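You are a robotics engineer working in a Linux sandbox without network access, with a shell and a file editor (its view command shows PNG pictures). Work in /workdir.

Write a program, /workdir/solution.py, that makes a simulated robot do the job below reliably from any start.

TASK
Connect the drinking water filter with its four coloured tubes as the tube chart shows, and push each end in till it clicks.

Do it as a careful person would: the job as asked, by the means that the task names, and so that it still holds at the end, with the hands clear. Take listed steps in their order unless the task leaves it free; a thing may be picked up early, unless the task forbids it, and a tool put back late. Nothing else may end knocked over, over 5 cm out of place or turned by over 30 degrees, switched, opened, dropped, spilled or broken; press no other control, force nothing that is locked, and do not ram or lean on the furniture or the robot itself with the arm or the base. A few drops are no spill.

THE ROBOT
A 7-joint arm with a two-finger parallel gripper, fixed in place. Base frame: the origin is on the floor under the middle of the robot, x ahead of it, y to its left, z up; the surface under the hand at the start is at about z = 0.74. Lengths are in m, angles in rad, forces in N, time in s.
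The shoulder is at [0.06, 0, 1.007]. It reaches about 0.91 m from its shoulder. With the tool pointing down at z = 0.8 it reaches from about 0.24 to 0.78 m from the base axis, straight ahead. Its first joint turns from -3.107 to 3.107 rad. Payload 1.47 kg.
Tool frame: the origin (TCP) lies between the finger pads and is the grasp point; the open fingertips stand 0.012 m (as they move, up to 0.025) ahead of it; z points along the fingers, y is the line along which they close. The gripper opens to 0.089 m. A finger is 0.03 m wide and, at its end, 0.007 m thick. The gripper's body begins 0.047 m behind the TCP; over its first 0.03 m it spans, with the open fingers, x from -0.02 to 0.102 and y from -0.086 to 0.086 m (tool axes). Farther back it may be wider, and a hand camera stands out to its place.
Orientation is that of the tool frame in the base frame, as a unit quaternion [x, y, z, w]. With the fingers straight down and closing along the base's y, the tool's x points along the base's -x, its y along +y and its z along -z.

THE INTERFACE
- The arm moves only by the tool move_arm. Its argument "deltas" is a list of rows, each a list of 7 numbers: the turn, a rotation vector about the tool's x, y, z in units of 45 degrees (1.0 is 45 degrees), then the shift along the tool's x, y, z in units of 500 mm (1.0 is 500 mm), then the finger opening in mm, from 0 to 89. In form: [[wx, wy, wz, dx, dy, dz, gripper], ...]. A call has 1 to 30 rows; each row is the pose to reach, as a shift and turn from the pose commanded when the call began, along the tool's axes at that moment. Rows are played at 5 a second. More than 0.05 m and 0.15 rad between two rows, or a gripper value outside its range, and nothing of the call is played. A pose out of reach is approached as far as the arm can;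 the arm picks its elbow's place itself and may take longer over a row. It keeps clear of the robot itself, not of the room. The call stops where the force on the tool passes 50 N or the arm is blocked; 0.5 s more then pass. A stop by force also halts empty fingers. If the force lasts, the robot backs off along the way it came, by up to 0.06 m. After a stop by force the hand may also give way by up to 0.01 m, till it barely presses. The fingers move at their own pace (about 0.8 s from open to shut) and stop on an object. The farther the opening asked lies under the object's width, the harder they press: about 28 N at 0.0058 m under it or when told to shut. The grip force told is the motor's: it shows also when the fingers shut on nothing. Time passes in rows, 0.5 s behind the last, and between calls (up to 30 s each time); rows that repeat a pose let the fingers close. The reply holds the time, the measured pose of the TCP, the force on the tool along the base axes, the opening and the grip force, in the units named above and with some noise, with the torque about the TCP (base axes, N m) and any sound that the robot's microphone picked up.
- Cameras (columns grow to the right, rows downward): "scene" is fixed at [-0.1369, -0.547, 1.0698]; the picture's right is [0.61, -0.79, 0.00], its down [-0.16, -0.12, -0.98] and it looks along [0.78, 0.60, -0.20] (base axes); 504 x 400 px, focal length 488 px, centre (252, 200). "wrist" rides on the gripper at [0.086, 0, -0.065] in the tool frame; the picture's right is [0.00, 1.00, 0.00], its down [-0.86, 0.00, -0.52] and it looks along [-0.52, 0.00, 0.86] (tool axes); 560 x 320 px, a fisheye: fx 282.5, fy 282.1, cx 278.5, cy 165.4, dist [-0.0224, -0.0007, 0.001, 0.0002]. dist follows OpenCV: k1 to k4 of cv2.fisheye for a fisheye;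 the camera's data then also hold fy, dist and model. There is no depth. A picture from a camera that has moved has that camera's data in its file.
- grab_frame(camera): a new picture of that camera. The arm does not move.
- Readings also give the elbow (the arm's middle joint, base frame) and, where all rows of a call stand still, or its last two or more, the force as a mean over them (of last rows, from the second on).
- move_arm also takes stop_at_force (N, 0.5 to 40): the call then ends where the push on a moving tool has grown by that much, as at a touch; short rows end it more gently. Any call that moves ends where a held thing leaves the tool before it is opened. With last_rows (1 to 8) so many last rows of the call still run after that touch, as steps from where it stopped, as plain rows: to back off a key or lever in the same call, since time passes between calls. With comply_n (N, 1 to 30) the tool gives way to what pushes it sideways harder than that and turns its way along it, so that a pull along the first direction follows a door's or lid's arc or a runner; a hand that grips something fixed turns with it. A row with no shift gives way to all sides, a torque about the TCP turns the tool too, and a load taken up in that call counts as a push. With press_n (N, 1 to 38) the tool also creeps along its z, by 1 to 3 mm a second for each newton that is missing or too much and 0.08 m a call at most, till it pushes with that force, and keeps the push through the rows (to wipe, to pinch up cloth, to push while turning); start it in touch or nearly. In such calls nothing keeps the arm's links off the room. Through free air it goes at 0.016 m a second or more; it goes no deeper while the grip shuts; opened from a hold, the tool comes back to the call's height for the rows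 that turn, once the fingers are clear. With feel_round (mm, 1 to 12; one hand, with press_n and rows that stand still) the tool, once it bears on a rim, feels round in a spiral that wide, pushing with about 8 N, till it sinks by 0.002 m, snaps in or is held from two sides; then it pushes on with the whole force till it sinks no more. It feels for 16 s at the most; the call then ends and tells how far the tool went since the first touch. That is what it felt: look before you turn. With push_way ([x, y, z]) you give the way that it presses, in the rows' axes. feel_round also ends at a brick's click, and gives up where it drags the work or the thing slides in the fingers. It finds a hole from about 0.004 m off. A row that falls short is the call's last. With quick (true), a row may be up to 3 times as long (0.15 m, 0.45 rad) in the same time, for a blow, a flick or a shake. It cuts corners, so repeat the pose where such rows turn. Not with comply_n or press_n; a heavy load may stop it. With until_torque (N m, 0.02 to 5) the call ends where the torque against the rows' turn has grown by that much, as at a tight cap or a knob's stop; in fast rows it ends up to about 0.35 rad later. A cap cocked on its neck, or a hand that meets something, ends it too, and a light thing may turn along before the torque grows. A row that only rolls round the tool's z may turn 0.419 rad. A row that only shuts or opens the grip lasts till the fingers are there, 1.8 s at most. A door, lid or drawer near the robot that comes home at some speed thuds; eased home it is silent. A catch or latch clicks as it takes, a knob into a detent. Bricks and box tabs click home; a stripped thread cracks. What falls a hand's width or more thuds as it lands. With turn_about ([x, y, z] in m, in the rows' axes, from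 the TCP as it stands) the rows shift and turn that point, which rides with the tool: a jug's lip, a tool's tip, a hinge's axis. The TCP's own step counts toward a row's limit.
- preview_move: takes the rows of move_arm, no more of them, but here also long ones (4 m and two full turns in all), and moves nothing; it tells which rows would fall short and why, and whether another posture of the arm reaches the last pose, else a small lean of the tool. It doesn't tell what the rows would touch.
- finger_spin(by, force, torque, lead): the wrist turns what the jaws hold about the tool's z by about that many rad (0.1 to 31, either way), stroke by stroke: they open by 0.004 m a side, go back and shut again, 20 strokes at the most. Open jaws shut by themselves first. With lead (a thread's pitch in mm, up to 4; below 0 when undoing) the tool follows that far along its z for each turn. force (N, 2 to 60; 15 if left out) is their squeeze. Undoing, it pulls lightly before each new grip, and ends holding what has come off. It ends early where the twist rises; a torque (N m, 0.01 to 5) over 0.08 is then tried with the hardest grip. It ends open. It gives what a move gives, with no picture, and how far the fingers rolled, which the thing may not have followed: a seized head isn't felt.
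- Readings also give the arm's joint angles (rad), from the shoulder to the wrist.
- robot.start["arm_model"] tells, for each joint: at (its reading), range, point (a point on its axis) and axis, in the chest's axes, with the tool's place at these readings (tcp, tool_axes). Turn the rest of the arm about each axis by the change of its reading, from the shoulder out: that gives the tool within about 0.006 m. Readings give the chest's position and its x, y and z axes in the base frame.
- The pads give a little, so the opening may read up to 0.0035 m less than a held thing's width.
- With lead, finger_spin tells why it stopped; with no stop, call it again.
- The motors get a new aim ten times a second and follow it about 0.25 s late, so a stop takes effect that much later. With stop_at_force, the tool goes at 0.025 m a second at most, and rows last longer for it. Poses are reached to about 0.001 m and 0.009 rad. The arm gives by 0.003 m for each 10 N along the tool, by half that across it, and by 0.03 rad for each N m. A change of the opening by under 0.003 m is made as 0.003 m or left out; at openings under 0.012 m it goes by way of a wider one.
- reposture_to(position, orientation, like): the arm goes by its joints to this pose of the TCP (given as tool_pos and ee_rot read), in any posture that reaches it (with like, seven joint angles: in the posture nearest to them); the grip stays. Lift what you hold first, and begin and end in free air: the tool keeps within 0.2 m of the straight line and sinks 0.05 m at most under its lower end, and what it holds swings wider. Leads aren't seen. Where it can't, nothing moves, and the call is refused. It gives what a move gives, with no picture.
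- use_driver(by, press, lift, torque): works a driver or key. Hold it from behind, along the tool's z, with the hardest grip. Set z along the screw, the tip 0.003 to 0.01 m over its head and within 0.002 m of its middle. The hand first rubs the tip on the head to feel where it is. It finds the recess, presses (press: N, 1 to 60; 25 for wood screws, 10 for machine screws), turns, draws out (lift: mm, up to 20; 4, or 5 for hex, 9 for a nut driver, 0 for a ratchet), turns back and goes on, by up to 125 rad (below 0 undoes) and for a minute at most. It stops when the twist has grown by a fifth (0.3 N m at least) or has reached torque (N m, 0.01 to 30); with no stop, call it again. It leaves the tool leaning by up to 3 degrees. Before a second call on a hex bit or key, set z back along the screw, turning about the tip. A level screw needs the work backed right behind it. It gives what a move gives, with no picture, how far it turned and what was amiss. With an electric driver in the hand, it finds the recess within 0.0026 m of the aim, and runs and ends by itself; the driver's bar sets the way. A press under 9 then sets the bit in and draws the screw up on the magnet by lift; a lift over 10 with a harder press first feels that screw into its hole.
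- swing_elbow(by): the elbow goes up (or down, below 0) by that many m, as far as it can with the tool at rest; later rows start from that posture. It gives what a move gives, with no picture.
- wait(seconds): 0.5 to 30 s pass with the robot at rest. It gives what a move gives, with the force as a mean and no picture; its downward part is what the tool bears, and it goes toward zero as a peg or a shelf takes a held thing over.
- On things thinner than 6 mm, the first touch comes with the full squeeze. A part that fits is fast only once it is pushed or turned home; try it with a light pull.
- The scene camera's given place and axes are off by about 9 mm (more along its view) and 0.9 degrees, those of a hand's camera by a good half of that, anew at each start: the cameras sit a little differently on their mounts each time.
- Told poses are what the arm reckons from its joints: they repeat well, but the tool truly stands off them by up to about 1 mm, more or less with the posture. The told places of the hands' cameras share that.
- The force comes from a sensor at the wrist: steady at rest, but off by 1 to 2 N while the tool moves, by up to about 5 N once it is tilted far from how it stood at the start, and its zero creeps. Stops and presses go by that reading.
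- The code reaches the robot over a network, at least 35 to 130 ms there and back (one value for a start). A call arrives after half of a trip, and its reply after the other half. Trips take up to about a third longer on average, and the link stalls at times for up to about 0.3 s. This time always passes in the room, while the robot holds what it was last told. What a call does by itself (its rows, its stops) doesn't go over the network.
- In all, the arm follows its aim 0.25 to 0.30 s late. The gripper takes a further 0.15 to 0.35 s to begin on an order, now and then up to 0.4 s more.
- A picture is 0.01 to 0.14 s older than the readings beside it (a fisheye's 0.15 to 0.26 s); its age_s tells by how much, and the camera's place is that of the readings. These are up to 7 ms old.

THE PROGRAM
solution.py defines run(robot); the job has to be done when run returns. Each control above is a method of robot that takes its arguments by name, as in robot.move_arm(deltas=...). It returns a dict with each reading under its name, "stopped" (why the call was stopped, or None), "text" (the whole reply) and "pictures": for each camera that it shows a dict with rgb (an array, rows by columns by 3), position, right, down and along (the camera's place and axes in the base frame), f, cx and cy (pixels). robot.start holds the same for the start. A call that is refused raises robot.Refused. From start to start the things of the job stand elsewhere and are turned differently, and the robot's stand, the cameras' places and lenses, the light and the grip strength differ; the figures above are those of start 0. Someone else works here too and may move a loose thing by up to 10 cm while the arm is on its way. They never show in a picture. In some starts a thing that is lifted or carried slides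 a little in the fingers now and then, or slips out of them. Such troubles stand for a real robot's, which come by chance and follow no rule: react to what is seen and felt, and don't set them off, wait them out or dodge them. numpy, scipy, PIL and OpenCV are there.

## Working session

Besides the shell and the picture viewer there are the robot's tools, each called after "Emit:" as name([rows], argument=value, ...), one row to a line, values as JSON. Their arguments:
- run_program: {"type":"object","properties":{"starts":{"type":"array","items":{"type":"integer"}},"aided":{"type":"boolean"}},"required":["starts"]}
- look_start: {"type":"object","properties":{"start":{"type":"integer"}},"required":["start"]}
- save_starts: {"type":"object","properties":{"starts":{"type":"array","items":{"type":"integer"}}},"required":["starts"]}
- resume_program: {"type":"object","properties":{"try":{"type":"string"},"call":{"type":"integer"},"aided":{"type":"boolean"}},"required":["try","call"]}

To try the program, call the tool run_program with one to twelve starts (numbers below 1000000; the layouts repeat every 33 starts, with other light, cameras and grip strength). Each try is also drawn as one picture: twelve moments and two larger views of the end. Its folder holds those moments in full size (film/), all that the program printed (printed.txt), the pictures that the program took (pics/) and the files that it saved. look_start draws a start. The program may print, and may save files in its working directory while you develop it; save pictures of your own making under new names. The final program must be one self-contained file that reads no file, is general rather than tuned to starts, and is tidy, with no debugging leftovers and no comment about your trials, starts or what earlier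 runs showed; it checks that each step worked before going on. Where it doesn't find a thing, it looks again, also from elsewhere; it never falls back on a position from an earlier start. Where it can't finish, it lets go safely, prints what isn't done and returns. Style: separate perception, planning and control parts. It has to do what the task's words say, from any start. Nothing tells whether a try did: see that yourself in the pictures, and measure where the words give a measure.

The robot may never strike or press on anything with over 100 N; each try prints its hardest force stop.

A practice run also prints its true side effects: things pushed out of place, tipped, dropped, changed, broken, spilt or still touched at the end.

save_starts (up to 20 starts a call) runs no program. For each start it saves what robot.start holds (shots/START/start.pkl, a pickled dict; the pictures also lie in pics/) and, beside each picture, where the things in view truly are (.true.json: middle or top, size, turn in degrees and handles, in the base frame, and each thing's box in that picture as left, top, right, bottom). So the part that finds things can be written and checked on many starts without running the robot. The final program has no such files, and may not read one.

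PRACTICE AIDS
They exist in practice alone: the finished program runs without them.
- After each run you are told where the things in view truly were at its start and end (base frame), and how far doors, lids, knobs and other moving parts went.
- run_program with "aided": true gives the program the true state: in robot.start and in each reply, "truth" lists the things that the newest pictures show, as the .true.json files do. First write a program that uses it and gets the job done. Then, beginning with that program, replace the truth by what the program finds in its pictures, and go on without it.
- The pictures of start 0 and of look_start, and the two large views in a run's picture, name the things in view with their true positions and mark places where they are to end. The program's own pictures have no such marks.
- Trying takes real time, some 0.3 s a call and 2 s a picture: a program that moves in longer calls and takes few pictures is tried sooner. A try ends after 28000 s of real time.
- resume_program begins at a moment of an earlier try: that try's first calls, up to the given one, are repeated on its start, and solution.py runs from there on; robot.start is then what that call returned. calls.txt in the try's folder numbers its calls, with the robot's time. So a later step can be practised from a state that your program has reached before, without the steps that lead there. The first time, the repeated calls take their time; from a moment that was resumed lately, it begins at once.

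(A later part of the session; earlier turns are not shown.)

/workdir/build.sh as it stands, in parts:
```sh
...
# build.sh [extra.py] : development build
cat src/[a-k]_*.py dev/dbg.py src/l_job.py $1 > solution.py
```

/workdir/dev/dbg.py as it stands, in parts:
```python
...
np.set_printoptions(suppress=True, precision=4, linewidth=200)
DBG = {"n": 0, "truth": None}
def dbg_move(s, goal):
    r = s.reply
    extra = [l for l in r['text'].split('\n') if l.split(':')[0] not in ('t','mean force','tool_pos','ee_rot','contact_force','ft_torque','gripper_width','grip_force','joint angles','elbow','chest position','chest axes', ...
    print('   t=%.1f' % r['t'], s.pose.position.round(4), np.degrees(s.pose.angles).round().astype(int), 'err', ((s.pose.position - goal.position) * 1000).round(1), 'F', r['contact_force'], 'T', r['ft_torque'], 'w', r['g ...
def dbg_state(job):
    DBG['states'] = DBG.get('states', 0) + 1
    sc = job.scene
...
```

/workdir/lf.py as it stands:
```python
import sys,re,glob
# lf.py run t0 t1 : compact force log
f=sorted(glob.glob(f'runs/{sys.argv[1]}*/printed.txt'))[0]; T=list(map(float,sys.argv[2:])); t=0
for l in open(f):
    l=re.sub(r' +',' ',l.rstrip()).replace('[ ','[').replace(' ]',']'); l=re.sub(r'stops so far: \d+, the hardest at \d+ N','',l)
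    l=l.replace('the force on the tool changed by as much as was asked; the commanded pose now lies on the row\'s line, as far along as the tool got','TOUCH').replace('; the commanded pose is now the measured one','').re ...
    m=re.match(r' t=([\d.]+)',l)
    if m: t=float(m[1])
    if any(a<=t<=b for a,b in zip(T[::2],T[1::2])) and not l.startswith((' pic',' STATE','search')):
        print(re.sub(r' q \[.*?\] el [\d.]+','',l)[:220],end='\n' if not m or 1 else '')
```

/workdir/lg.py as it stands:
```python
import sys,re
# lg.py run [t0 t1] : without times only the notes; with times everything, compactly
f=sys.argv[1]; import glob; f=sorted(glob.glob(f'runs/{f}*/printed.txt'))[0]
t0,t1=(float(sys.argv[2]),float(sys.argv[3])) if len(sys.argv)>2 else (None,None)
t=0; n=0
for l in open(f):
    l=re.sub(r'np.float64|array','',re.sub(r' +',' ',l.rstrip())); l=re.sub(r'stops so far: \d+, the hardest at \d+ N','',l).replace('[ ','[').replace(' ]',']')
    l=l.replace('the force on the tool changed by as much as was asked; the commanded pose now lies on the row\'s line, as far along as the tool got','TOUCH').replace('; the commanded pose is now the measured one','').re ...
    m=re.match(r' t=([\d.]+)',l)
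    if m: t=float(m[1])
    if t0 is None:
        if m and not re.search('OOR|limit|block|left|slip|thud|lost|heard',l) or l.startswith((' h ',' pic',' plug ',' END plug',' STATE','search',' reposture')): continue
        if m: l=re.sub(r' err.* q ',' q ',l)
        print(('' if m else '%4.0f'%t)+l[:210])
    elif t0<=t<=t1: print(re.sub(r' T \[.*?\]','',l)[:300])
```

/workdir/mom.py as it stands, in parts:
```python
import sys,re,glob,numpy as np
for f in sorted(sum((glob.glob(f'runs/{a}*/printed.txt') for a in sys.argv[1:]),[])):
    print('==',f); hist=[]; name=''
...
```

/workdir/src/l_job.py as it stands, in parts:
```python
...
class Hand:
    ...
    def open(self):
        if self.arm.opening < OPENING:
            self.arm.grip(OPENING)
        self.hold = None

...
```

Emit:
run_program(starts=[1,10,12,3,8,14], aided=true)

```text
start 1: the program ran to its end; ended at 143 s after 78 calls; force stops 0; side effects: none; picture: runs/016_start1/film.png
truly, at the start (base frame, m): red tube middle [0.657, -0.448, 0.744]; red tube end middle [0.566, -0.406, 0.747], turned -102.0 degrees; red tube end middle [0.557, -0.449, 0.747], turned -102.0 degrees; yellow tube middle [0.503, 0.228, 0.744]; yellow tube end middle [0.391, 0.249, 0.747], turned -113.0 degrees; yellow tube end middle [0.373, 0.208, 0.747], turned -113.0 degrees; green tube middle [0.556, -0.271, 0.744]; green tube end middle [0.428, -0.25, 0.747], turned -90.0 degrees; green tube end middle [0.428, -0.293, 0.747], turned -90.0 degrees; blue tube middle [0.706, 0.343, 0.744]; blue tube end middle [0.626, 0.403, 0.747], turned -114.0 degrees; blue tube end middle [0.608, 0.363, 0.747], turned -114.0 degrees; drinking water filter middle [0.593, -0.001, 0.778], turned -87.0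 degrees
truly, at the end (base frame, m): red tube middle [0.657, -0.448, 0.744]; red tube end middle [0.566, -0.406, 0.747], turned -102.0 degrees; red tube end middle [0.557, -0.449, 0.747], turned -102.0 degrees; yellow tube middle [0.605, -0.005, 0.909]; yellow tube end middle [0.673, -0.122, 0.822], turned 32.0 degrees; yellow tube end middle [0.586, 0.123, 0.823], turned -116.0 degrees; green tube middle [0.556, -0.271, 0.744]; green tube end middle [0.428, -0.25, 0.747], turned -90.0 degrees; green tube end middle [0.428, -0.293, 0.747], turned -90.0 degrees; blue tube middle [0.706, 0.343, 0.744]; blue tube end middle [0.626, 0.403, 0.747], turned -114.0 degrees; blue tube end middle [0.608, 0.363, 0.747], turned -114.0 degrees; drinking water filter middle [0.593, -0.001, 0.778], turned -87.0 degrees; tube chart middle [0.849, -0.013, 0.873], turned -86.0 degrees
 [ 0.02 -0.    0.01] [-112.8  -31.5    0. ]
   h [0.1 0.7 6.8]
   t=130.0 [ 0.6668 -0.1341  0.8507] [-113  -31    0] err [ 3.2 -2.2 13.3] F [-1.0, 0.7, 15.3] T [0.27, -0.15, 0.01] w 0.0168 q [-0.3  0.6 -0.1  1.5  0.7  1.1  1.2] el 1.21
   h [-0.1  0.8  6.6]
   push 6.6 [-0.9  0.3 17.1] [0.01 0.   0.02] [-112.8  -31.5    0. ]
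   h [-0.1  0.8  6.6]
   t=131.3 [ 0.6669 -0.1343  0.8504] [-113  -32    0] err [ 4.4 -2.7 15.5] F [1.0, 0.2, 17.0] T [0.32, -0.25, -0.02] w 0.0168 q [-0.3  0.6 -0.1  1.5  0.7  1.1  1.2] el 1.21
   h [-0.2  0.7  6.3]
   push 6.3 [ 1.1 -0.2 18.8] [ 0.06 -0.01  0.01] [-112.5  -31.6   -0.3]
   h [-0.2  0.7  6.3]
   t=132.3 [ 0.6671 -0.1343  0.8499] [-112  -32    0] err [ 4.8 -2.8 17.5] F [-0.9, 0.6, 20.2] T [0.39, -0.18, 0.01] w 0.0168 q [-0.3  0.7 -0.1  1.5  0.7  1.1  1.2] el 1.21
   h [0.1 0.8 5.8]
   push 5.8 [-0.8  0.2 22. ] [ 0.07 -0.    0.02] [-112.4  -31.7   -0.2]
   h [0.1 0.8 5.8]
   t=133.6 [ 0.667  -0.1345  0.8496] [-113  -32    0] err [ 5.7 -3.2 19.6] F [0.7, 0.4, 22.4] T [0.38, -0.23, 0.0] w 0.0168 q [-0.3  0.7 -0.1  1.5  0.7  1.1  1.2] el 1.21
   h [-0.   0.7  5.6]
   push 5.6 [ 0.8  0.  24.2] [0.04 0.02 0.03] [-112.7  -31.9   -0.4]
   h [-0.   0.7  5.6]
   t=134.6 [ 0.6671 -0.1346  0.849 ] [-113  -32   -1] err [ 6.1 -3.4 21.5] F [1.1, 0.6, 25.2] T [0.38, -0.33, -0.06] w 0.0168 q [-0.3  0.7 -0.1  1.5  0.7  1.1  1.2] el 1.21
   h [0.  0.6 5. ]
   push 5.0 [ 1.2  0.2 27. ] [-0.   -0.05 -0.03] [-112.8  -31.9   -0.6]
   h [0.  0.6 5. ]
   t=135.7 [ 0.667  -0.1351  0.8443] [-113  -32   -1] err [ 6.2 -4.2 19.3] F [3.2, -0.3, 21.4] T [0.39, -0.42, -0.1] w 0.0168 q [-0.3  0.7 -0.1  1.5  0.7  1.1  1.2] el 1.21 heard: snap
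   h [-0.1  0.1  0.3]
   push 0.3 [ 3.3 -0.7 23.2] [ 0.07 -0.09 -0.04] [-113.   -31.9   -0.6]
   t=136.5 [ 0.6669 -0.1352  0.8443] [-113  -32   -1] err [-0.1 -0.1  0. ] F [1.9, 1.7, -2.2] T [0.04, -0.23, -0.08] w 0.0168 q [-0.3  0.7 -0.1  1.5  0.7  1.1  1.2] el 1.21
   t=138.4 [ 0.6667 -0.1357  0.8454] [-113  -32   -1] err [-0.3 -0.6  1.1] F [-0.6, 0.0, -1.7] T [0.12, -0.17, -0.05] w 0.0304 q [-0.3  0.7 -0.1  1.5  0.7  1.1  1.2] el 1.21
   t=143.2 [ 0.6468 -0.1854  0.9297] [-113  -32   -1] err [-0.6 -1.3  0.5] F [-0.2, 0.0, -1.3] T [0.1, -0.09, -0.01] w 0.0304 q [-0.4  0.6 -0.2  1.4  0.7  1.3  1.2] el 1.22
   pic 19 confirm
  plug yellow 0.83 1.0
 PLUGGED yellow SEDIMENT OUT 1 0.001
 END plug yellow m0.00 [ 0.6721 -0.1226  0.8165] az+90 -90 tilt 0.0 err [-0.9 -0.6 -0.1] true yaw 32.0 tilt 1

start 10: the program ran to its end; ended at 199 s after 90 calls; force stops 0; side effects: none; picture: runs/016_start10/film.png
truly, at the start (base frame, m): red tube middle [0.741, -0.277, 0.747]; red tube end middle [0.66, -0.331, 0.748], turned -44.0 degrees; red tube end middle [0.671, -0.347, 0.748], turned -56.0 degrees; yellow tube middle [0.614, 0.421, 0.744]; yellow tube end middle [0.485, 0.405, 0.747], turned -73.0 degrees; yellow tube end middle [0.498, 0.363, 0.747], turned -73.0 degrees; green tube middle [0.667, -0.24, 0.744]; green tube end middle [0.554, -0.175, 0.747], turned -111.0 degrees; green tube end middle [0.541, -0.217, 0.747], turned -110.0 degrees; blue tube middle [0.613, 0.536, 0.744]; blue tube end middle [0.513, 0.533, 0.747], turned -76.0 degrees; blue tube end middle [0.524, 0.491, 0.747], turned -76.0 degrees; drinking water filter middle [0.629, 0.112, 0.778], turned -90.0 degrees
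truly, at the end (base frame, m): red tube middle [0.741, -0.277, 0.747]; red tube end middle [0.66, -0.331, 0.748], turned -44.0 degrees; red tube end middle [0.671, -0.347, 0.748], turned -56.0 degrees; yellow tube middle [0.635, 0.1, 0.911]; yellow tube end middle [0.7, -0.013, 0.822], turned 23.0 degrees; yellow tube end middle [0.629, 0.237, 0.822], turned -100.0 degrees; green tube middle [0.667, -0.24, 0.744]; green tube end middle [0.554, -0.175, 0.747], turned -111.0 degrees; green tube end middle [0.541, -0.217, 0.747], turned -110.0 degrees; blue tube middle [0.613, 0.536, 0.744]; blue tube end middle [0.513, 0.533, 0.747], turned -76.0 degrees; blue tube end middle [0.524, 0.491, 0.747], turned -76.0 degrees; tube chart middle [0.891, 0.021, 0.873], turned -94.0 degrees; drinking water filter middle [0.629, 0.112, 0.778], turned -90.0 degrees
0.  -0.4  7.3]
   push 7.3 [2.1 0.5 9.2] [-0.07 -0.02 -0.  ] [-97.6 -32.6  -0. ]
   h [ 0.  -0.4  7.3]
   t=185.2 [ 0.6987 -0.0276  0.8515] [-98 -32   0] err [ 1.8 -1.1  9.5] F [-1.2, -0.1, 12.3] T [0.12, 0.03, 0.02] w 0.0148 q [-0.1  0.7 -0.1  1.4  0.7  1.2  1.1] el 1.19
   h [ 0.2 -0.3  6.8]
   push 6.8 [-1.3 -0.4 12.7] [-0.02 -0.03 -0.01] [-97.6 -32.2  -0.2]
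   h [ 0.2 -0.3  6.8]
   t=186.5 [ 0.6984 -0.0276  0.8512] [-97 -32   0] err [ 2.8 -1.  11.7] F [0.0, -0.1, 13.8] T [0.15, -0.01, 0.02] w 0.0148 q [-0.1  0.7 -0.1  1.4  0.7  1.2  1.1] el 1.19
   h [ 0.1 -0.3  6.5]
   push 6.5 [-0.1 -0.4 14.2] [-0.01 -0.02  0.01] [-97.5 -32.3   0.2]
   h [ 0.1 -0.3  6.5]
   t=187.7 [ 0.6985 -0.0276  0.8507] [-97 -32   0] err [ 3.6 -0.9 13.8] F [0.2, 0.6, 17.8] T [0.2, -0.06, -0.01] w 0.0148 q [-0.1  0.7 -0.1  1.4  0.7  1.2  1.1] el 1.19
   h [ 0.1 -0.3  6. ]
   push 6.0 [ 0.1  0.3 18.2] [-0.04 -0.05 -0.02] [-97.4 -32.2  -0. ]
   h [ 0.1 -0.3  6. ]
   t=189.0 [ 0.6987 -0.0274  0.8503] [-98 -32   0] err [ 4.5 -0.9 15.9] F [-0.4, 0.0, 19.9] T [0.22, -0.05, 0.0] w 0.0148 q [-0.1  0.7 -0.1  1.4  0.7  1.2  1.1] el 1.19
   h [ 0.4 -0.1  5.6]
   push 5.6 [-0.5 -0.3 20.3] [-0.02 -0.07 -0.02] [-97.5 -32.3   0.2]
   h [ 0.4 -0.1  5.6]
   t=190.2 [ 0.6986 -0.0275  0.8499] [-97 -32   0] err [ 5.4 -0.9 18. ] F [-0.4, 0.7, 22.2] T [0.27, -0.07, 0.0] w 0.0148 q [-0.1  0.7 -0.1  1.4  0.7  1.2  1.1] el 1.19
   h [ 0.4 -0.2  5.2]
   push 5.2 [-0.5  0.4 22.6] [-0.04 -0.08 -0.02] [-97.3 -32.3   0.4]
   h [ 0.4 -0.2  5.2]
   t=191.5 [ 0.6985 -0.027   0.8458] [-97 -32   0] err [ 6.3 -0.7 16.5] F [5.5, 0.5, 17.9] T [0.28, -0.17, -0.07] w 0.0148 q [-0.1  0.7 -0.1  1.4  0.7  1.2  1.1] el 1.19 heard: snap
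   h [0.3 0.2 1. ]
   push 1.0 [ 5.4  0.2 18.3] [ 0.05  0.02 -0.01] [-97.4 -31.9   0.4]
   t=192.4 [ 0.6986 -0.0271  0.8458] [-98 -32   0] err [ 0.1 -0.1  0. ] F [0.7, 0.3, 0.2] T [0.0, 0.04, 0.01] w 0.0148 q [-0.1  0.7 -0.1  1.4  0.7  1.2  1.1] el 1.19
   t=194.2 [ 0.6986 -0.027   0.8458] [-98 -32   0] err [0.1 0.  0. ] F [0.1, 0.4, -0.3] T [-0.03, 0.04, 0.03] w 0.0308 q [-0.1  0.7 -0.1  1.4  0.7  1.2  1.1] el 1.19
   t=199.1 [ 0.6907 -0.0795  0.9313] [-98 -32   0] err [-0.3 -0.1  0.6] F [-0.1, 0.1, -0.5] T [0.04, 0.02, 0.01] w 0.0308 q [-0.2  0.7 -0.2  1.2  0.7  1.4  1.2] el 1.20
   pic 23 confirm
  plug yellow 0.81 0.5
 PLUGGED yellow SEDIMENT OUT 1 0.0005
 END plug yellow m0.00 [ 0.7003 -0.0133  0.8161] az+90 -90 tilt 0.0 err [ 0.3 -0.3 -0.5] true yaw 23.0 tilt 1

start 12: the program ran to its end; ended at 229 s after 99 calls; force stops 0; side effects: none; picture: runs/016_start12/film.png
truly, at the start (base frame, m): red tube middle [0.641, -0.484, 0.744]; red tube end middle [0.56, -0.425, 0.747], turned -113.0 degrees; red tube end middle [0.542, -0.465, 0.747], turned -113.0 degrees; yellow tube middle [0.558, 0.094, 0.779]; yellow tube end middle [0.443, 0.134, 0.747], turned -96.0 degrees; yellow tube end middle [0.438, 0.091, 0.747], turned -96.0 degrees; green tube middle [0.531, -0.267, 0.744]; green tube end middle [0.414, -0.206, 0.747], turned -85.0 degrees; green tube end middle [0.418, -0.25, 0.747], turned -85.0 degrees; blue tube middle [0.624, 0.26, 0.744]; blue tube end middle [0.525, 0.243, 0.747], turned -67.0 degrees; blue tube end middle [0.542, 0.202, 0.747], turned -67.0 degrees; drinking water filter middle [0.674, -0.049, 0.778], turned -90.0 degrees
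truly, at the end (base frame, m): red tube middle [0.641, -0.484, 0.744]; red tube end middle [0.56, -0.425, 0.747], turned -113.0 degrees; red tube end middle [0.542, -0.465, 0.747], turned -113.0 degrees; yellow tube middle [0.688, -0.062, 0.924]; yellow tube end middle [0.746, -0.174, 0.822], turned 84.0 degrees; yellow tube end middle [0.675, 0.076, 0.822], turned -113.0 degrees; green tube middle [0.531, -0.267, 0.744]; green tube end middle [0.414, -0.206, 0.747], turned -85.0 degrees; green tube end middle [0.418, -0.25, 0.747], turned -85.0 degrees; blue tube middle [0.629, 0.244, 0.744]; blue tube end middle [0.527, 0.245, 0.747], turned -78.0 degrees; blue tube end middle [0.54, 0.201, 0.747], turned -78.0 degrees; drinking water filter middle [0.674, -0.049, 0.778], turned -90.0 degrees; tube chart middle [0.904, -0.071, 0.873], turned -90.0 degrees
3  -34.8   -0.4]
   h [-0.8 -0.8  5.9]
   t=215.0 [ 0.7318 -0.1799  0.8488] [-156  -35    0] err [ 4.3 -1.8 13.7] F [-0.1, 0.6, 14.5] T [0.14, -0.33, -0.01] w 0.015 q [-0.1  0.7 -0.3  1.6  1.1  0.7  1.6] el 1.20
   h [-0.8 -0.7  5.9]
   push 5.9 [ 0.3  0.5 14.7] [-0.   -0.02 -0.01] [-156.1  -34.6   -0.2]
   h [-0.8 -0.7  5.9]
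   t=216.3 [ 0.7318 -0.1799  0.8485] [-156  -35    0] err [ 4.8 -2.2 16.1] F [-0.8, 0.2, 17.5] T [0.13, -0.35, -0.02] w 0.015 q [-0.1  0.7 -0.3  1.6  1.1  0.7  1.6] el 1.20
   h [-0.9 -0.6  5.5]
   push 5.5 [-0.4  0.1 17.7] [-0.02 -0.03 -0.01] [-156.2  -34.6   -0.3]
   h [-0.9 -0.6  5.5]
   t=217.5 [ 0.7318 -0.1802  0.8481] [-156  -35    0] err [ 5.7 -2.8 18.4] F [-0.5, 0.5, 19.4] T [0.17, -0.37, 0.0] w 0.015 q [-0.1  0.7 -0.3  1.6  1.1  0.7  1.6] el 1.20
   h [-0.7 -0.9  5.2]
   push 5.2 [-0.1  0.4 19.6] [-0.01 -0.01  0.  ] [-156.1  -34.8   -0.3]
   h [-0.7 -0.9  5.2]
   t=218.7 [ 0.7318 -0.1801  0.8477] [-156  -35    0] err [ 6.4 -3.1 20.7] F [0.3, 0.2, 22.0] T [0.17, -0.49, -0.03] w 0.015 q [-0.1  0.7 -0.3  1.6  1.1  0.7  1.6] el 1.20
   h [-0.7 -0.9  4.8]
   push 4.8 [ 0.7  0.1 22.2] [-0.01 -0.06 -0.02] [-156.1  -34.7   -0.1]
   h [-0.7 -0.9  4.8]
   t=219.9 [ 0.7315 -0.1798  0.8474] [-156  -35    0] err [ 6.5 -3.  23.1] F [-0.9, 0.6, 24.6] T [0.2, -0.45, -0.01] w 0.015 q [-0.1  0.7 -0.3  1.6  1.1  0.7  1.6] el 1.20
   h [-1.  -0.5  4.5]
   push 4.5 [-0.5  0.5 24.8] [-0.01 -0.02 -0.01] [-155.9  -34.9   -0.1]
   h [-1.  -0.5  4.5]
   t=221.2 [ 0.7321 -0.1799  0.8432] [-156  -34    0] err [ 8.  -3.5 21.6] F [4.0, -0.7, 21.1] T [0.09, -0.42, -0.06] w 0.015 q [-0.1  0.7 -0.3  1.6  1.1  0.7  1.6] el 1.20 heard: snap
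   h [-0.7 -0.7  0.2]
   push 0.2 [ 4.4 -0.8 21.3] [-0.05  0.11 -0.01] [-156.3  -34.3   -0.3]
   t=222.0 [ 0.7322 -0.1798  0.8432] [-156  -34    0] err [0.1 0.1 0. ] F [0.2, -0.2, 0.5] T [0.01, -0.08, 0.0] w 0.015 q [-0.1  0.7 -0.3  1.6  1.1  0.7  1.6] el 1.20
   t=224.2 [ 0.7322 -0.1798  0.8432] [-156  -34    0] err [0.1 0.1 0. ] F [-0.4, -0.2, 0.1] T [0.05, -0.08, -0.02] w 0.0309 q [-0.1  0.7 -0.3  1.6  1.1  0.7  1.6] el 1.20
   t=229.1 [ 0.6811 -0.2027  0.9253] [-156  -34    0] err [ 0.4  0.3 -0.5] F [-0.2, 0.2, -0.1] T [0.01, -0.06, -0.05] w 0.0309 q [-0.1  0.5 -0.4  1.7  0.9  0.8  1.7] el 1.25
   pic 29 confirm
  plug yellow 0.82 1.5
 PLUGGED yellow SEDIMENT OUT 1 0.0015000000000000005
 END plug yellow m0.00 [ 0.7464 -0.173   0.8157] az+90 -90 tilt 0.0 err [ 0.4  1.  -0.9] true yaw 84.0 tilt 1

start 3: the program ran to its end; ended at 105 s after 44 calls; force stops 0; side effects: none; picture: runs/016_start3/film.png
truly, at the start (base frame, m): red tube middle [0.498, -0.284, 0.744]; red tube end middle [0.4, -0.257, 0.747], turned -88.0 degrees; red tube end middle [0.402, -0.301, 0.747], turned -88.0 degrees; yellow tube middle [0.623, 0.344, 0.744]; yellow tube end middle [0.494, 0.351, 0.747], turned -83.0 degrees; yellow tube end middle [0.499, 0.307, 0.747], turned -83.0 degrees; green tube middle [0.644, -0.272, 0.744]; green tube end middle [0.532, -0.208, 0.747], turned -110.0 degrees; green tube end middle [0.517, -0.249, 0.747], turned -110.0 degrees; blue tube middle [0.645, 0.461, 0.744]; blue tube end middle [0.546, 0.447, 0.747], turned -69.0 degrees; blue tube end middle [0.561, 0.406, 0.747], turned -69.0 degrees; drinking water filter middle [0.552, 0.047, 0.778], turned -87.0 degrees
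truly, at the end (base frame, m): red tube middle [0.498, -0.284, 0.744]; red tube end middle [0.4, -0.257, 0.747], turned -88.0 degrees; red tube end middle [0.402, -0.301, 0.747], turned -88.0 degrees; yellow tube middle [0.631, 0.329, 0.744]; yellow tube end middle [0.511, 0.388, 0.747], turned -105.0 degrees; yellow tube end middle [0.498, 0.309, 0.747], turned -91.0 degrees; green tube middle [0.644, -0.272, 0.744]; green tube end middle [0.532, -0.208, 0.747], turned -110.0 degrees; green tube end middle [0.517, -0.249, 0.747], turned -110.0 degrees; blue tube middle [0.645, 0.462, 0.744]; blue tube end middle [0.546, 0.447, 0.747], turned -69.0 degrees; blue tube end middle [0.559, 0.411, 0.747], turned -72.0 degrees; drinking water filter middle [0.552, 0.047, 0.778], turned -87.0 degrees; tube chart middle [0.801, 0.054, 0.873], turned -87.0 degrees
0.8] T [0.04, 0.07, 0.02] w 0.0308 q [-0.2  0.8  0.7  1.5  0.1  1.2 -2. ] el 1.18
   pic 13 locate
 END found yellow m0.87 [0.495  0.3087 0.7475] az+90 -87 tilt 89.4 err [ 0.3 -0.   0.6] true yaw -87.0 tilt 90
 END found yellow m0.86 [0.5019 0.3856 0.7468] az+90 -100 tilt 88.2 err [ 1.2 -0.3  0. ] true yaw -100.0 tilt 90
 plan 8.1 6.0 lean 53 [183.  37.  -0.] 1
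   t=73.9 [0.519  0.3102 0.8092] [183  37   0] err [ 0.8  0.5 -0.8] F [1.6, 0.6, 2.7] T [-0.06, -0.06, 0.05] w 0.0308 q [ 0.2  1.1  0.7  1.  -0.2  1.7 -2.5] el 1.10
   pic 14 take
 END take yellow m0.85 [0.4951 0.3087 0.7473] az+90 -87 tilt 89.9 err [ 0.5 -0.1  0.3] true yaw -87.0 tilt 90
   t=76.5 [0.519  0.31   0.7693] [183  37   0] err [ 0.6  0.3 -0.6] F [1.8, 0.7, 2.8] T [-0.08, -0.04, 0.06] w 0.0308 q [ 0.2  1.2  0.6  1.  -0.2  1.7 -2.5] el 1.08
   t=78.5 [0.5189 0.3101 0.7693] [183  37   0] err [ 0.5  0.4 -0.6] F [1.8, 0.7, 2.9] T [-0.07, -0.05, 0.05] w 0.0168 q [ 0.2  1.2  0.6  1.  -0.2  1.7 -2.5] el 1.08
   pic 15 dbg_held
 END held yellow m0.00 [0.495  0.3091 0.7473] az+90 -87 tilt 89.9 err [0.4 0.3 0.3] true yaw -87.0 tilt 90
  held [-0.  0. -0.] 0.021
   t=89.2 [0.5506 0.3112 1.0054] [182  -6   0] err [-10.6  -0.8 -76.5] F [-0.5, -0.1, -0.7] T [0.01, -0.05, 0.0] w 0.0168 q [-0.   0.4  0.8  1.6 -0.3  1.2 -2.4] el 1.27 stopped in row 8: the force on the tool changed by as much as was asked; the commanded pose now lies on the row's line, as far along as the tool got
The yellow tube: it is caught on the way.
   t=90.8 [0.5321 0.3106 0.8895] [182  17   0] err [-0.5  0.1 -1.1] F [0.7, 0.2, 1.4] T [-0.02, 0.05, 0.01] w 0.0168 q [ 0.   0.7  0.7  1.4 -0.3  1.4 -2.4] el 1.20
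   t=96.2 [0.5182 0.3095 0.7698] [182  37   0] err [-0.2 -0.2 -0.1] F [1.9, 0.8, 3.2] T [-0.08, -0.06, 0.06] w 0.0168 q [ 0.2  1.2  0.6  1.  -0.2  1.7 -2.5] el 1.09
   t=98.1 [0.518  0.3096 0.7694] [182  37   0] err [-0.4 -0.1 -0.5] F [1.6, 0.8, 3.1] T [-0.08, -0.08, 0.07] w 0.0308 q [ 0.2  1.2  0.6  1.  -0.2  1.7 -2.5] el 1.09
   t=101.1 [0.5322 0.2942 0.8258] [182  37   0] err [-0.6 -0.2 -0.1] F [1.9, 0.6, 3.1] T [-0.05, -0.05, 0.05] w 0.0308 q [ 0.2  1.1  0.6  0.9 -0.2  1.8 -2.5] el 1.10
   t=104.6 [0.5898 0.0376 1.0687] [140   8   0] err [-1.2  0.2  0.5] F [0.1, -0.3, 0.6] T [0.04, -0.01, -0.01] w 0.0308 q [-0.4  0.3  0.5  1.4 -0.1  1.6 -2.3] el 1.27
   pic 16 overviews
search 0.53 [0.552 0.047 0.816 0.052]
 follow [(array([0.552, 0.047, 0.816, 0.06 ]), 4), (array([0.552, 0.047, 0.816, 0.06 ]), 4)]

start 8: the program ran to its end; ended at 315 s after 146 calls; force stops 0; side effects: none; picture: runs/016_start8/film.png
truly, at the start (base frame, m): red tube middle [0.618, -0.294, 0.744]; red tube end middle [0.518, -0.284, 0.747], turned -83.0 degrees; red tube end middle [0.523, -0.327, 0.747], turned -83.0 degrees; yellow tube middle [0.606, 0.352, 0.744]; yellow tube end middle [0.487, 0.404, 0.747], turned -104.0 degrees; yellow tube end middle [0.477, 0.361, 0.747], turned -104.0 degrees; green tube middle [0.736, -0.274, 0.744]; green tube end middle [0.641, -0.185, 0.747], turned -124.0 degrees; green tube end middle [0.617, -0.222, 0.747], turned -124.0 degrees; blue tube middle [0.624, 0.494, 0.744]; blue tube end middle [0.528, 0.465, 0.747], turned -60.0 degrees; blue tube end middle [0.549, 0.427, 0.747], turned -61.0 degrees; drinking water filter middle [0.611, 0.091, 0.778], turned -92.0 degrees
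truly, at the end (base frame, m): red tube middle [0.618, -0.294, 0.744]; red tube end middle [0.518, -0.284, 0.747], turned -83.0 degrees; red tube end middle [0.523, -0.327, 0.747], turned -83.0 degrees; yellow tube middle [0.645, 0.295, 0.844]; yellow tube end middle [0.666, 0.194, 0.763], turned -5.0 degrees; yellow tube end middle [0.616, 0.216, 0.822], turned -90.0 degrees; green tube middle [0.736, -0.274, 0.744]; green tube end middle [0.641, -0.185, 0.747], turned -124.0 degrees; green tube end middle [0.617, -0.222, 0.747], turned -124.0 degrees; blue tube middle [0.624, 0.494, 0.744]; blue tube end middle [0.528, 0.465, 0.747], turned -60.0 degrees; blue tube end middle [0.549, 0.427, 0.747], turned -61.0 degrees; drinking water filter middle [0.611, 0.091, 0.778], turned -92.0 degrees; tube chart middle [0.887, 0.075, 0.873], turned -89.0 degrees
   0] err [ 0.1  0.2 -0.1] F [0.0, 0.0, 0.3] T [0.02, 0.0, -0.01] w 0.0307 q [ 0.4  0.7  0.1  0.9 -0.1  1.8 -0.1] el 1.20
   t=280.4 [0.6457 0.1478 0.926 ] [-60 -39   0] err [-0.1 -0.4  0.4] F [0.1, 0.1, 0.8] T [-0.1, -0.06, 0.03] w 0.0307 q [ 0.   0.8 -0.1  1.1  0.6  1.6  1. ] el 1.18
   pic 46 locate
   t=284.9 [0.5866 0.1473 0.9258] [-120  -39    0] err [ 0.8 -0.9  0.2] F [0.1, -0.1, 0.0] T [-0.02, 0.0, 0.01] w 0.0307 q [ 0.4  0.1 -0.2  2.2  1.   0.6  1.5] el 1.29
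   pic 47 locate
   t=291.4 [ 0.2935 -0.0003  1.0107] [ 0 17  0] err [ 0.1 -0.3  0.3] F [0.1, -0.1, -0.1] T [0.02, 0.01, 0.0] w 0.0307 q [ 0.6 -1.3 -0.3  2.8 -0.5  1.4  0.5] el 1.13
   pic 48 places_to_look
   t=294.1 [ 0.328  -0.2348  1.0105] [-35  18   0] err [-0.3 -0.3  0.1] F [0.0, -0.3, -0.2] T [0.04, 0.01, 0.0] w 0.0307 q [ 0.3 -1.  -0.8  2.5 -0.8  1.2  0.5] el 1.20
   pic 49 places_to_look
   t=296.4 [ 0.4984 -0.3641  1.0101] [-36  18   0] err [-0.1  0.2 -0.3] F [-0.1, -0.1, -0.2] T [0.02, -0.01, -0.01] w 0.0307 q [ 1.2 -0.5 -1.6  1.9 -0.7  1.   0.4] el 1.26
   t=297.8 [ 0.4138 -0.2938  1.0902] [-36   0   0] err [-0.   0.1  0.2] F [-0.1, -0.4, -0.7] T [0.05, 0.0, -0.02] w 0.0307 q [ 0.9 -0.5 -1.3  1.7 -0.5  1.5  0.3] el 1.27
   reposture
   t=300.3 [ 0.4138 -0.2945  1.0905] [-36   0   0] err [-0.  -0.6  0.5] F [-0.2, -0.1, 0.3] T [0.0, -0.01, 0.0] w 0.0307 q [-0.6 -0.1 -0.   1.8 -0.   1.4 -0.1] el 1.30
   t=302.1 [ 0.4982 -0.364   1.0106] [-36  17   0] err [-0.3  0.3  0.2] F [0.0, -0.3, -0.4] T [0.03, 0.0, 0.0] w 0.0307 q [-0.6  0.1 -0.1  1.9  0.   0.8 -0.1] el 1.29
   pic 50 places_to_look
   t=306.0 [0.6448 0.1717 0.9842] [-45 -12   0] err [-0.2 -0.2  0.1] F [0.2, -0.1, 0.4] T [-0.01, 0.01, 0.01] w 0.0307 q [-0.   0.6  0.4  1.1 -0.   1.5  1.1] el 1.22
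   pic 51 locate
   t=309.9 [0.5883 0.1719 0.9844] [-135  -12    0] err [0.1 0.  0.3] F [0.1, 0.1, 0.1] T [-0.02, 0.01, 0.0] w 0.0307 q [0.1 0.1 0.2 1.9 0.1 0.9 2.6] el 1.29
   pic 52 locate
The yellow tube: its free end was not found.
   t=313.4 [0.5784 0.1618 1.0529] [-135  -12    0] err [0.3 0.1 0.3] F [0.0, 0.0, -0.1] T [-0.01, 0.0, 0.0] w 0.0307 q [0.1 0.1 0.2 1.8 0.1 1.1 2.6] el 1.30
   t=315.1 [0.5906 0.0221 1.0684] [-141    8    0] err [-0.4 -0.5  0.2] F [0.0, 0.0, 0.2] T [0.01, 0.0, 0.01] w 0.0307 q [ 0.   0.3  0.   1.3 -0.1  1.6  2.5] el 1.27
   pic 53 overviews
search 0.56 [ 0.609  0.092  0.816 -0.052]
 follow [(array([ 0.611,  0.091,  0.816, -0.045]), 4), (array([ 0.611,  0.091,  0.816, -0.045]), 4)]

start 14: the program ran to its end; ended at 217 s after 103 calls; force stops 0; side effects: none; picture: runs/016_start14/film.png
truly, at the start (base frame, m): red tube middle [0.481, -0.327, 0.751]; red tube end middle [0.382, -0.327, 0.747], turned -77.0 degrees; red tube end middle [0.392, -0.37, 0.748], turned -78.0 degrees; yellow tube middle [0.516, 0.231, 0.756]; yellow tube end middle [0.395, 0.266, 0.749], turned -98.0 degrees; yellow tube end middle [0.388, 0.222, 0.748], turned -100.0 degrees; green tube middle [0.645, -0.358, 0.744]; green tube end middle [0.555, -0.264, 0.747], turned -127.0 degrees; green tube end middle [0.529, -0.299, 0.747], turned -127.0 degrees; blue tube middle [0.638, 0.313, 0.744]; blue tube end middle [0.572, 0.388, 0.747], turned -126.0 degrees; blue tube end middle [0.546, 0.352, 0.747], turned -126.0 degrees; drinking water filter middle [0.593, -0.004, 0.778], turned -90.0 degrees
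truly, at the end (base frame, m): red tube middle [0.481, -0.327, 0.751]; red tube end middle [0.382, -0.327, 0.747], turned -77.0 degrees; red tube end middle [0.392, -0.37, 0.748], turned -78.0 degrees; yellow tube middle [0.597, -0.006, 0.914]; yellow tube end middle [0.593, 0.12, 0.823], turned 6.0 degrees; yellow tube end middle [0.665, -0.13, 0.822], turned 144.0 degrees; green tube middle [0.645, -0.358, 0.744]; green tube end middle [0.555, -0.264, 0.747], turned -127.0 degrees; green tube end middle [0.529, -0.299, 0.747], turned -127.0 degrees; blue tube middle [0.638, 0.313, 0.744]; blue tube end middle [0.572, 0.388, 0.747], turned -126.0 degrees; blue tube end middle [0.546, 0.352, 0.747], turned -126.0 degrees; drinking water filter middle [0.593, -0.004, 0.778], turned -90.0 degrees; tube chart middle [0.858, 0.096, 0.873], turned -90.0 degrees
6 1.  5.1] [-0.08  0.01 -0.  ] [-104.7  -38.7    0.1]
   h [-0.1  0.6  7.1]
   t=203.4 [ 0.6607 -0.1449  0.8511] [-105  -39   -1] err [ 1.4 -2.2  5. ] F [2.2, 0.0, 4.7] T [0.08, -0.18, -0.07] w 0.016 q [-0.5  0.7  0.   1.4  0.7  1.2  1.1] el 1.19
   h [0.1 0.6 6.2]
   push 6.2 [2.7 0.  5.5] [-0.02  0.02  0.01] [-105.3  -38.6   -0.5]
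   h [0.1 0.6 6.2]
   t=204.6 [ 0.6611 -0.1447  0.8505] [-105  -38   -1] err [ 1.2 -2.3  6.9] F [-1.9, 0.1, 9.1] T [0.15, -0.01, 0.0] w 0.016 q [-0.5  0.7  0.   1.4  0.7  1.2  1.1] el 1.19
   h [0.5 0.7 5.6]
   push 5.6 [-1.4  0.1  9.9] [-0.02  0.04  0.02] [-105.3  -38.4   -0.5]
   h [0.5 0.7 5.6]
   t=205.8 [ 0.6611 -0.1446  0.8501] [-106  -38   -1] err [ 2.4 -2.4  9. ] F [-0.3, -0.6, 11.1] T [0.17, -0.13, -0.04] w 0.016 q [-0.5  0.7  0.   1.4  0.7  1.2  1.1] el 1.19
   h [0.5 0.7 5.1]
   push 5.1 [ 0.2 -0.6 11.9] [ 0.01 -0.02  0.  ] [-105.5  -38.3   -0.6]
   h [0.5 0.7 5.1]
   t=207.0 [ 0.6606 -0.1447  0.8497] [-105  -39    0] err [ 2.5 -2.4 11. ] F [-0.4, 0.3, 13.5] T [0.21, -0.16, -0.06] w 0.016 q [-0.5  0.7  0.   1.4  0.7  1.2  1.1] el 1.19
   h [0.1 0.7 4.8]
   push 4.8 [ 0.1  0.3 14.3] [-0.02 -0.04 -0.02] [-105.3  -38.5   -0.4]
   h [0.1 0.7 4.8]
   t=208.2 [ 0.6608 -0.1447  0.8493] [-105  -39    0] err [ 3.4 -2.8 13.1] F [-0.3, -0.3, 16.1] T [0.26, -0.13, -0.03] w 0.0157 q [-0.5  0.7  0.   1.4  0.7  1.2  1.1] el 1.19
   h [0.4 0.7 4.4]
   push 4.4 [ 0.2 -0.3 16.9] [0.02 0.   0.01] [-105.2  -38.5   -0.2]
   h [0.4 0.7 4.4]
   t=209.4 [ 0.6607 -0.1445  0.8449] [-105  -38    0] err [ 3.9 -2.6 11.2] F [2.7, -0.4, 12.8] T [0.21, -0.27, -0.09] w 0.0157 q [-0.5  0.7  0.   1.4  0.7  1.2  1.1] el 1.19 heard: snap
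   h [ 0.2  0.7 -0.1]
   push -0.1 [ 3.2 -0.4 13.6] [ 0.02 -0.05 -0.01] [-105.3  -38.1   -0.3]
   t=210.3 [ 0.6606 -0.1445  0.8449] [-105  -38    0] err [-0.1  0.   0. ] F [1.9, 0.8, -0.6] T [0.06, -0.18, -0.07] w 0.0157 q [-0.5  0.7  0.   1.4  0.7  1.2  1.1] el 1.19
   t=212.1 [ 0.6604 -0.1452  0.8455] [-105  -38    0] err [-0.3 -0.7  0.6] F [-0.3, 0.0, -0.5] T [0.04, -0.05, -0.04] w 0.0304 q [-0.5  0.7  0.   1.4  0.7  1.2  1.1] el 1.19
   t=216.9 [ 0.6448 -0.2049  0.9239] [-105  -38    0] err [-0.1 -0.7  0.3] F [-0.5, 0.1, -0.6] T [0.04, -0.08, -0.07] w 0.0304 q [-0.6  0.7 -0.   1.2  0.6  1.4  1.1] el 1.20
   pic 25 confirm
  plug yellow 0.82 0.5
 PLUGGED yellow SEDIMENT OUT 1 0.0005
 END plug yellow m0.00 [ 0.6641 -0.1314  0.8167] az+90 -90 tilt 0.0 err [-0.9 -1.4  0.1] true yaw 144.0 tilt 1
```

```bash
cd /workdir && python3 - <<'E'
import re
s=open('dev/dbg.py').read()
s=s.replace('''DBG = {"n": 0, "truth": None}
''','''DBG = {"n": 0, "truth": None}
import builtins
_log = open('log.txt', 'w', buffering=1)
def print(*a, **k):
    builtins.print(*a, **k, file=_log)
    if a and isinstance(a[0], str) and a[0].startswith(('Not done', 'All eight', 'Stopping')): builtins.print(*a)
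''')
open('dev/dbg.py','w').write(s)
E
for r in runs/01[56]*; do cp $r/printed.txt $r/log.txt; done
sed -i 's/printed.txt/log.txt/g' lf.py lg.py clicks.py mom.py
cat > clicks.py <<'E'
import sys,re,glob,numpy as np
for f in sorted(sum((glob.glob(f'runs/{a}*/log.txt') for a in sys.argv[1:]),[])):
    s=f.split('/')[1]+':'; P=[]; tw=''; pre=''
    for l in open(f):
        m=re.match(r'   push (\S+) \[(.*?)\]',l)
        if m: P.append((float(m[1]),np.array(m[2].split(),float)))
        elif l.startswith('   twist'): tw='T'
        elif 'PLUGGED' in l:
            w=l.split(); G=[p for p in P if p[0]<18]; H=[p for p in P if p[0]>=18]
            s+=' %s:%s'%(w[1][0]+w[2][:3]+(w[3][0] if w[3] in('IN','OUT') else ''),'*' if w[-2]!='0' else 'NO')+tw
            for n,Q in (('g',G),('p',H)):
                if Q: k=max(Q,key=lambda p:p[1][2]); s+=' %s%.0f@%.1f'%(n,k[1][2],k[0])
            s+=';'; P=[]; tw=''
    print(s)
E
python3 clicks.py 016; for s in 3 8 10 14; do echo == $s; python3 lg.py 016_start$s | grep -v "push\|held\|follow\|areas" | cut -c1-150; done
```

```text
016_start1: yCARI:*T g25@4.5; ySEDO:* g27@5.0;
016_start10: yCARI:* g18@5.0; ySEDO:* g23@5.2;
016_start12: yCARI:* g22@4.6; ySEDO:* g25@4.5;
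016_start14: yCARI:*T g33@7.9 p15@27.3; ySEDO:* g17@4.4;
016_start3:
016_start8: yCARI:*T g26@4.6;
== 3
  21cal 26 0.17 0.41 [-1.7 -0.2 6.3 -1.4 4.9 -6.9] [0.5523 0.047 0.8162 0.0598]
  26 END found yellow m0.88 [0.4945 0.3065 0.7477] az+90 -83 tilt 89.2 err [0.8 0.2 0.8] true yaw -83.0 tilt 90
  26 END found yellow m0.87 [0.4894 0.35 0.7465] az+90 -83 tilt 88.1 err [0.7 -0.4 -0.3] true yaw -83.0 tilt 90
  26 plan 5.3 3.1 lean 53 [187. 37. -0.] 1
  32 END take yellow m0.85 [0.4943 0.3065 0.7473] az+90 -83 tilt 89.9 err [0.6 0.1 0.3] true yaw -83.0 tilt 90
  46The yellow tube: it is caught on the way.
  69 END found yellow m0.87 [0.495 0.3087 0.7475] az+90 -87 tilt 89.4 err [0.3 -0. 0.6] true yaw -87.0 tilt 90
  69 END found yellow m0.86 [0.5019 0.3856 0.7468] az+90 -100 tilt 88.2 err [1.2 -0.3 0.] true yaw -100.0 tilt 90
  69 plan 8.1 6.0 lean 53 [183. 37. -0.] 1
  74 END take yellow m0.85 [0.4951 0.3087 0.7473] az+90 -87 tilt 89.9 err [0.5 -0.1 0.3] true yaw -87.0 tilt 90
  89The yellow tube: it is caught on the way.
 105
 105
 105
 105
 105
 105
 105
 105
 105
 105
 105
 105
 105
 105
 105
 105
 105
 105
 105
 105
 105
 105
 105
 105
 105
== 8
  20cal 27 0.2 0.37 [-1.1 -0.3 -0.8 2.7 4.4 4.4] [0.6106 0.0913 0.8159 -0.044]
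  30 END found yellow m0.85 [0.4721 0.3621 0.7473] az+90 -104 tilt 88.6 err [0.3 -0.2 0.4] true yaw -104.0 tilt 90
  30 END found yellow m0.84 [0.4824 0.4045 0.7475] az+90 -103 tilt 88.5 err [0.6 -0.8 0.6] true yaw -104.0 tilt 90
  30 plan 5.6 2.9 lean 53 [166. 37. 0.] 1
  41 END take yellow m0.82 [0.4716 0.362 0.747] az+90 -103 tilt 89.9 err [-0.2 -0.2 -0.] true yaw -104.0 tilt 90
  59 first CARBON IN 172 1
  62 aim 3 [-0.4 0.7 0. 0.2] [-0.4 0.5 0.]
 t=81.7 [0.5933 0.2159 0.8351] [182 -51 1] q [0.1 0.4 0.3 2.2 -2.2 0.5 -0.8] el 1.26 heard: snap
  82 twist -4.7 [4.1 3.8 18.7] [0.03 0.11 -0.04] 1
  89 PLUGGED yellow CARBON IN 1 0.0
 114 END found yellow m0.63 [0.6686 0.2467 0.7833] az+90 25 tilt 58.7 err [3.6 -16.1 12.1] true yaw -90.0 tilt 23
 114 second SEDIMENT OUT 5.7 4.2 lean 32 [-65. 27. -0.] round -116 to -150
 120 END take yellow m0.45 [0.6673 0.2509 0.7776] az+90 28 tilt 44.6 err [0.5 62.2 18.4] true yaw 10.0 tilt 73
 120The yellow tube: the end is not where it was.
 310The yellow tube: its free end was not found.
 315
 315
 315
 315
 315
 315
 315
 315
 315
 315
 315
 315
 315
 315
 315
 315
 315
 315
 315
 315
 315
 315
 315
 315
 315
== 10
  21cal 29 0.16 0.29 [-4.2 1.2 -8.1 6.3 -3.5 8.6] [0.6289 0.1118 0.8161 -0.005]
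  28 END found yellow m0.84 [0.4928 0.3619 0.7461] az+90 -73 tilt 88.3 err [-0. 0.4 -0.8] true yaw -73.0 tilt 90
  28 END found yellow m0.83 [0.4802 0.4042 0.7468] az+90 -73 tilt 88.7 err [0.4 0.7 -0.1] true yaw -73.0 tilt 90
  28 move [((1.2), 85, ([197., 5., -0.]), ([0.494, 0.408, 0.768])), None]
  39 END take yellow m0.74 [0.4807 0.4043 0.7472] az+90 -73 tilt 90.0 err [0.9 0.9 0.2] true yaw -73.0 tilt 90
  57 lay [0.36 0.2 0.7472] [0.36 -0. 0.7472]
  79 END found yellow m0.80 [0.3686 0.0029 0.7475] az+90 14 tilt 89.6 err [0.3 0.2 0.6] true yaw 14.0 tilt 90
  79 END found yellow m0.78 [0.5021 0.1099 0.747] az+90 54 tilt 90.2 err [-1.3 -2. -0.] true yaw 57.0 tilt 90
  79 plan 4.1 1.1 lean 39 [-36. 51. -0.] 1
  85 END take yellow m0.76 [0.5026 0.1121 0.7472] az+90 58 tilt 90.0 err [-1. 0. 0.2] true yaw 57.0 tilt 90
 104 first CARBON IN 172 1
 113 aim 4 [-0.3 0.8 0. -0.3] [-0.3 0.4 0.]
 t=129.7 [0.6094 0.2401 0.8413] [173 -37 1] q [0.3 0.4 0.2 2. -1.3 0.4 -1.5] el 1.26 heard: snap
 138 PLUGGED yellow CARBON IN 1 0.0015000000000000005
 145 END found yellow m0.74 [0.6851 0.2797 0.7698] az+90 30 tilt 19.8 err [0.2 0.3 0.9] true yaw -102.0 tilt 20
 145 second SEDIMENT OUT 2.3 1.0 lean 32 [147. -50. 10.] round -115 to -98
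 147 END take yellow m0.77 [0.6852 0.28 0.7698] az+90 30 tilt 19.3 err [0.3 0.5 0.8] true yaw -102.0 tilt 20
 174 aim 4 [0.2 -0.5 0. -0.3] [0.3 -0.5 0.]
 t=191.5 [0.6985 -0.027 0.8458] [-97 -32 0] q [-0.1 0.7 -0.1 1.4 0.7 1.2 1.1] el 1.19 heard: snap
 199 PLUGGED yellow SEDIMENT OUT 1 0.0005
 199
 199
 199
 199
 199
 199
 199
 199
 199
 199
 199
 199
 199
 199
 199
 199
 199
 199
 199
 199
 199
 199
 199
 199
 199
== 14
  20cal 29 0.18 0.29 [-1.7 1.4 -6.3 7. -6.8 -3.3] [0.5929 -0.0054 0.8167 -0.0035]
  30 END found yellow m0.84 [0.3836 0.2229 0.7467] az+90 -101 tilt 87.0 err [0.9 -0.1 -1.] true yaw -100.0 tilt 90
  30 END found yellow m0.83 [0.39 0.2661 0.7485] az+90 -98 tilt 91.7 err [0.4 -0.6 -0.6] true yaw -98.0 tilt 93
  30 plan 4.2 1.8 lean 45 [170. 45. 0.] 1
  43 END take yellow m0.84 [0.3837 0.2224 0.7478] az+90 -100 tilt 89.9 err [1. -0.5 -0.1] true yaw -100.0 tilt 90
  45The yellow tube: something is in the fingers' way.
  59 END found yellow m0.86 [0.3906 0.2657 0.7487] az+90 -98 tilt 91.7 err [0.9 -1.1 -0.5] true yaw -98.0 tilt 93
  59 END found yellow m0.85 [0.3839 0.2224 0.7474] az+90 -100 tilt 87.5 err [1.3 -0.6 -0.4] true yaw -100.0 tilt 90
  59 plan 4.3 1.1 lean 39 [172. 51. 0.] -1
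  64 END take yellow m0.83 [0.391 0.2659 0.7479] az+90 -98 tilt 90.0 err [1.3 -0.9 -1.1] true yaw -98.0 tilt 93
  82 first CARBON IN -53 -1
  92 aim 4 [1.2 -0.4 0. -0.2] [1. -0.3 0.]
 115 twist -2.7 [9.2 2.1 18.2] [0.02 -0.05 -0.05] 0
 116 twist -2.9 [7. -1. 17.2] [0.01 -0.1 -0.02] 0
 118 twist -2.7 [8.9 -0.2 15.9] [0.05 -0.14 -0.12] 0
 t=131.9 [0.5985 0.115 0.8705] [-53 -38 -2] q [-0.2 0.7 0.3 1.4 0.3 1.5 0.9] el 1.19 heard: snap
 140 PLUGGED yellow CARBON IN 1 0.001
 164 END found yellow m0.88 [0.6192 0.1396 0.7691] az+90 -112 tilt 25.3 err [-0.7 -1.3 0.9] true yaw 5.0 tilt 25
 164 second SEDIMENT OUT 2.8 1.8 lean 39 [118. -21. 21.] round -105 to -105
 169 END take yellow m0.89 [0.6197 0.1394 0.7687] az+90 -113 tilt 26.5 err [-0.1 -1.6 0.6] true yaw 5.0 tilt 25
 194 aim 4 [-0.7 -0.4 0. 0.7] [-1. -0.5 0.]
 t=209.4 [0.6607 -0.1445 0.8449] [-105 -38 0] q [-0.5 0.7 0. 1.4 0.7 1.2 1.1] el 1.19 heard: snap
 217 PLUGGED yellow SEDIMENT OUT 1 0.0005
 217
 217
 217
 217
 217
 217
 217
 217
 217
 217
 217
 217
 217
 217
 217
 217
 217
 217
 217
 217
 217
 217
 217
 217
 217
```

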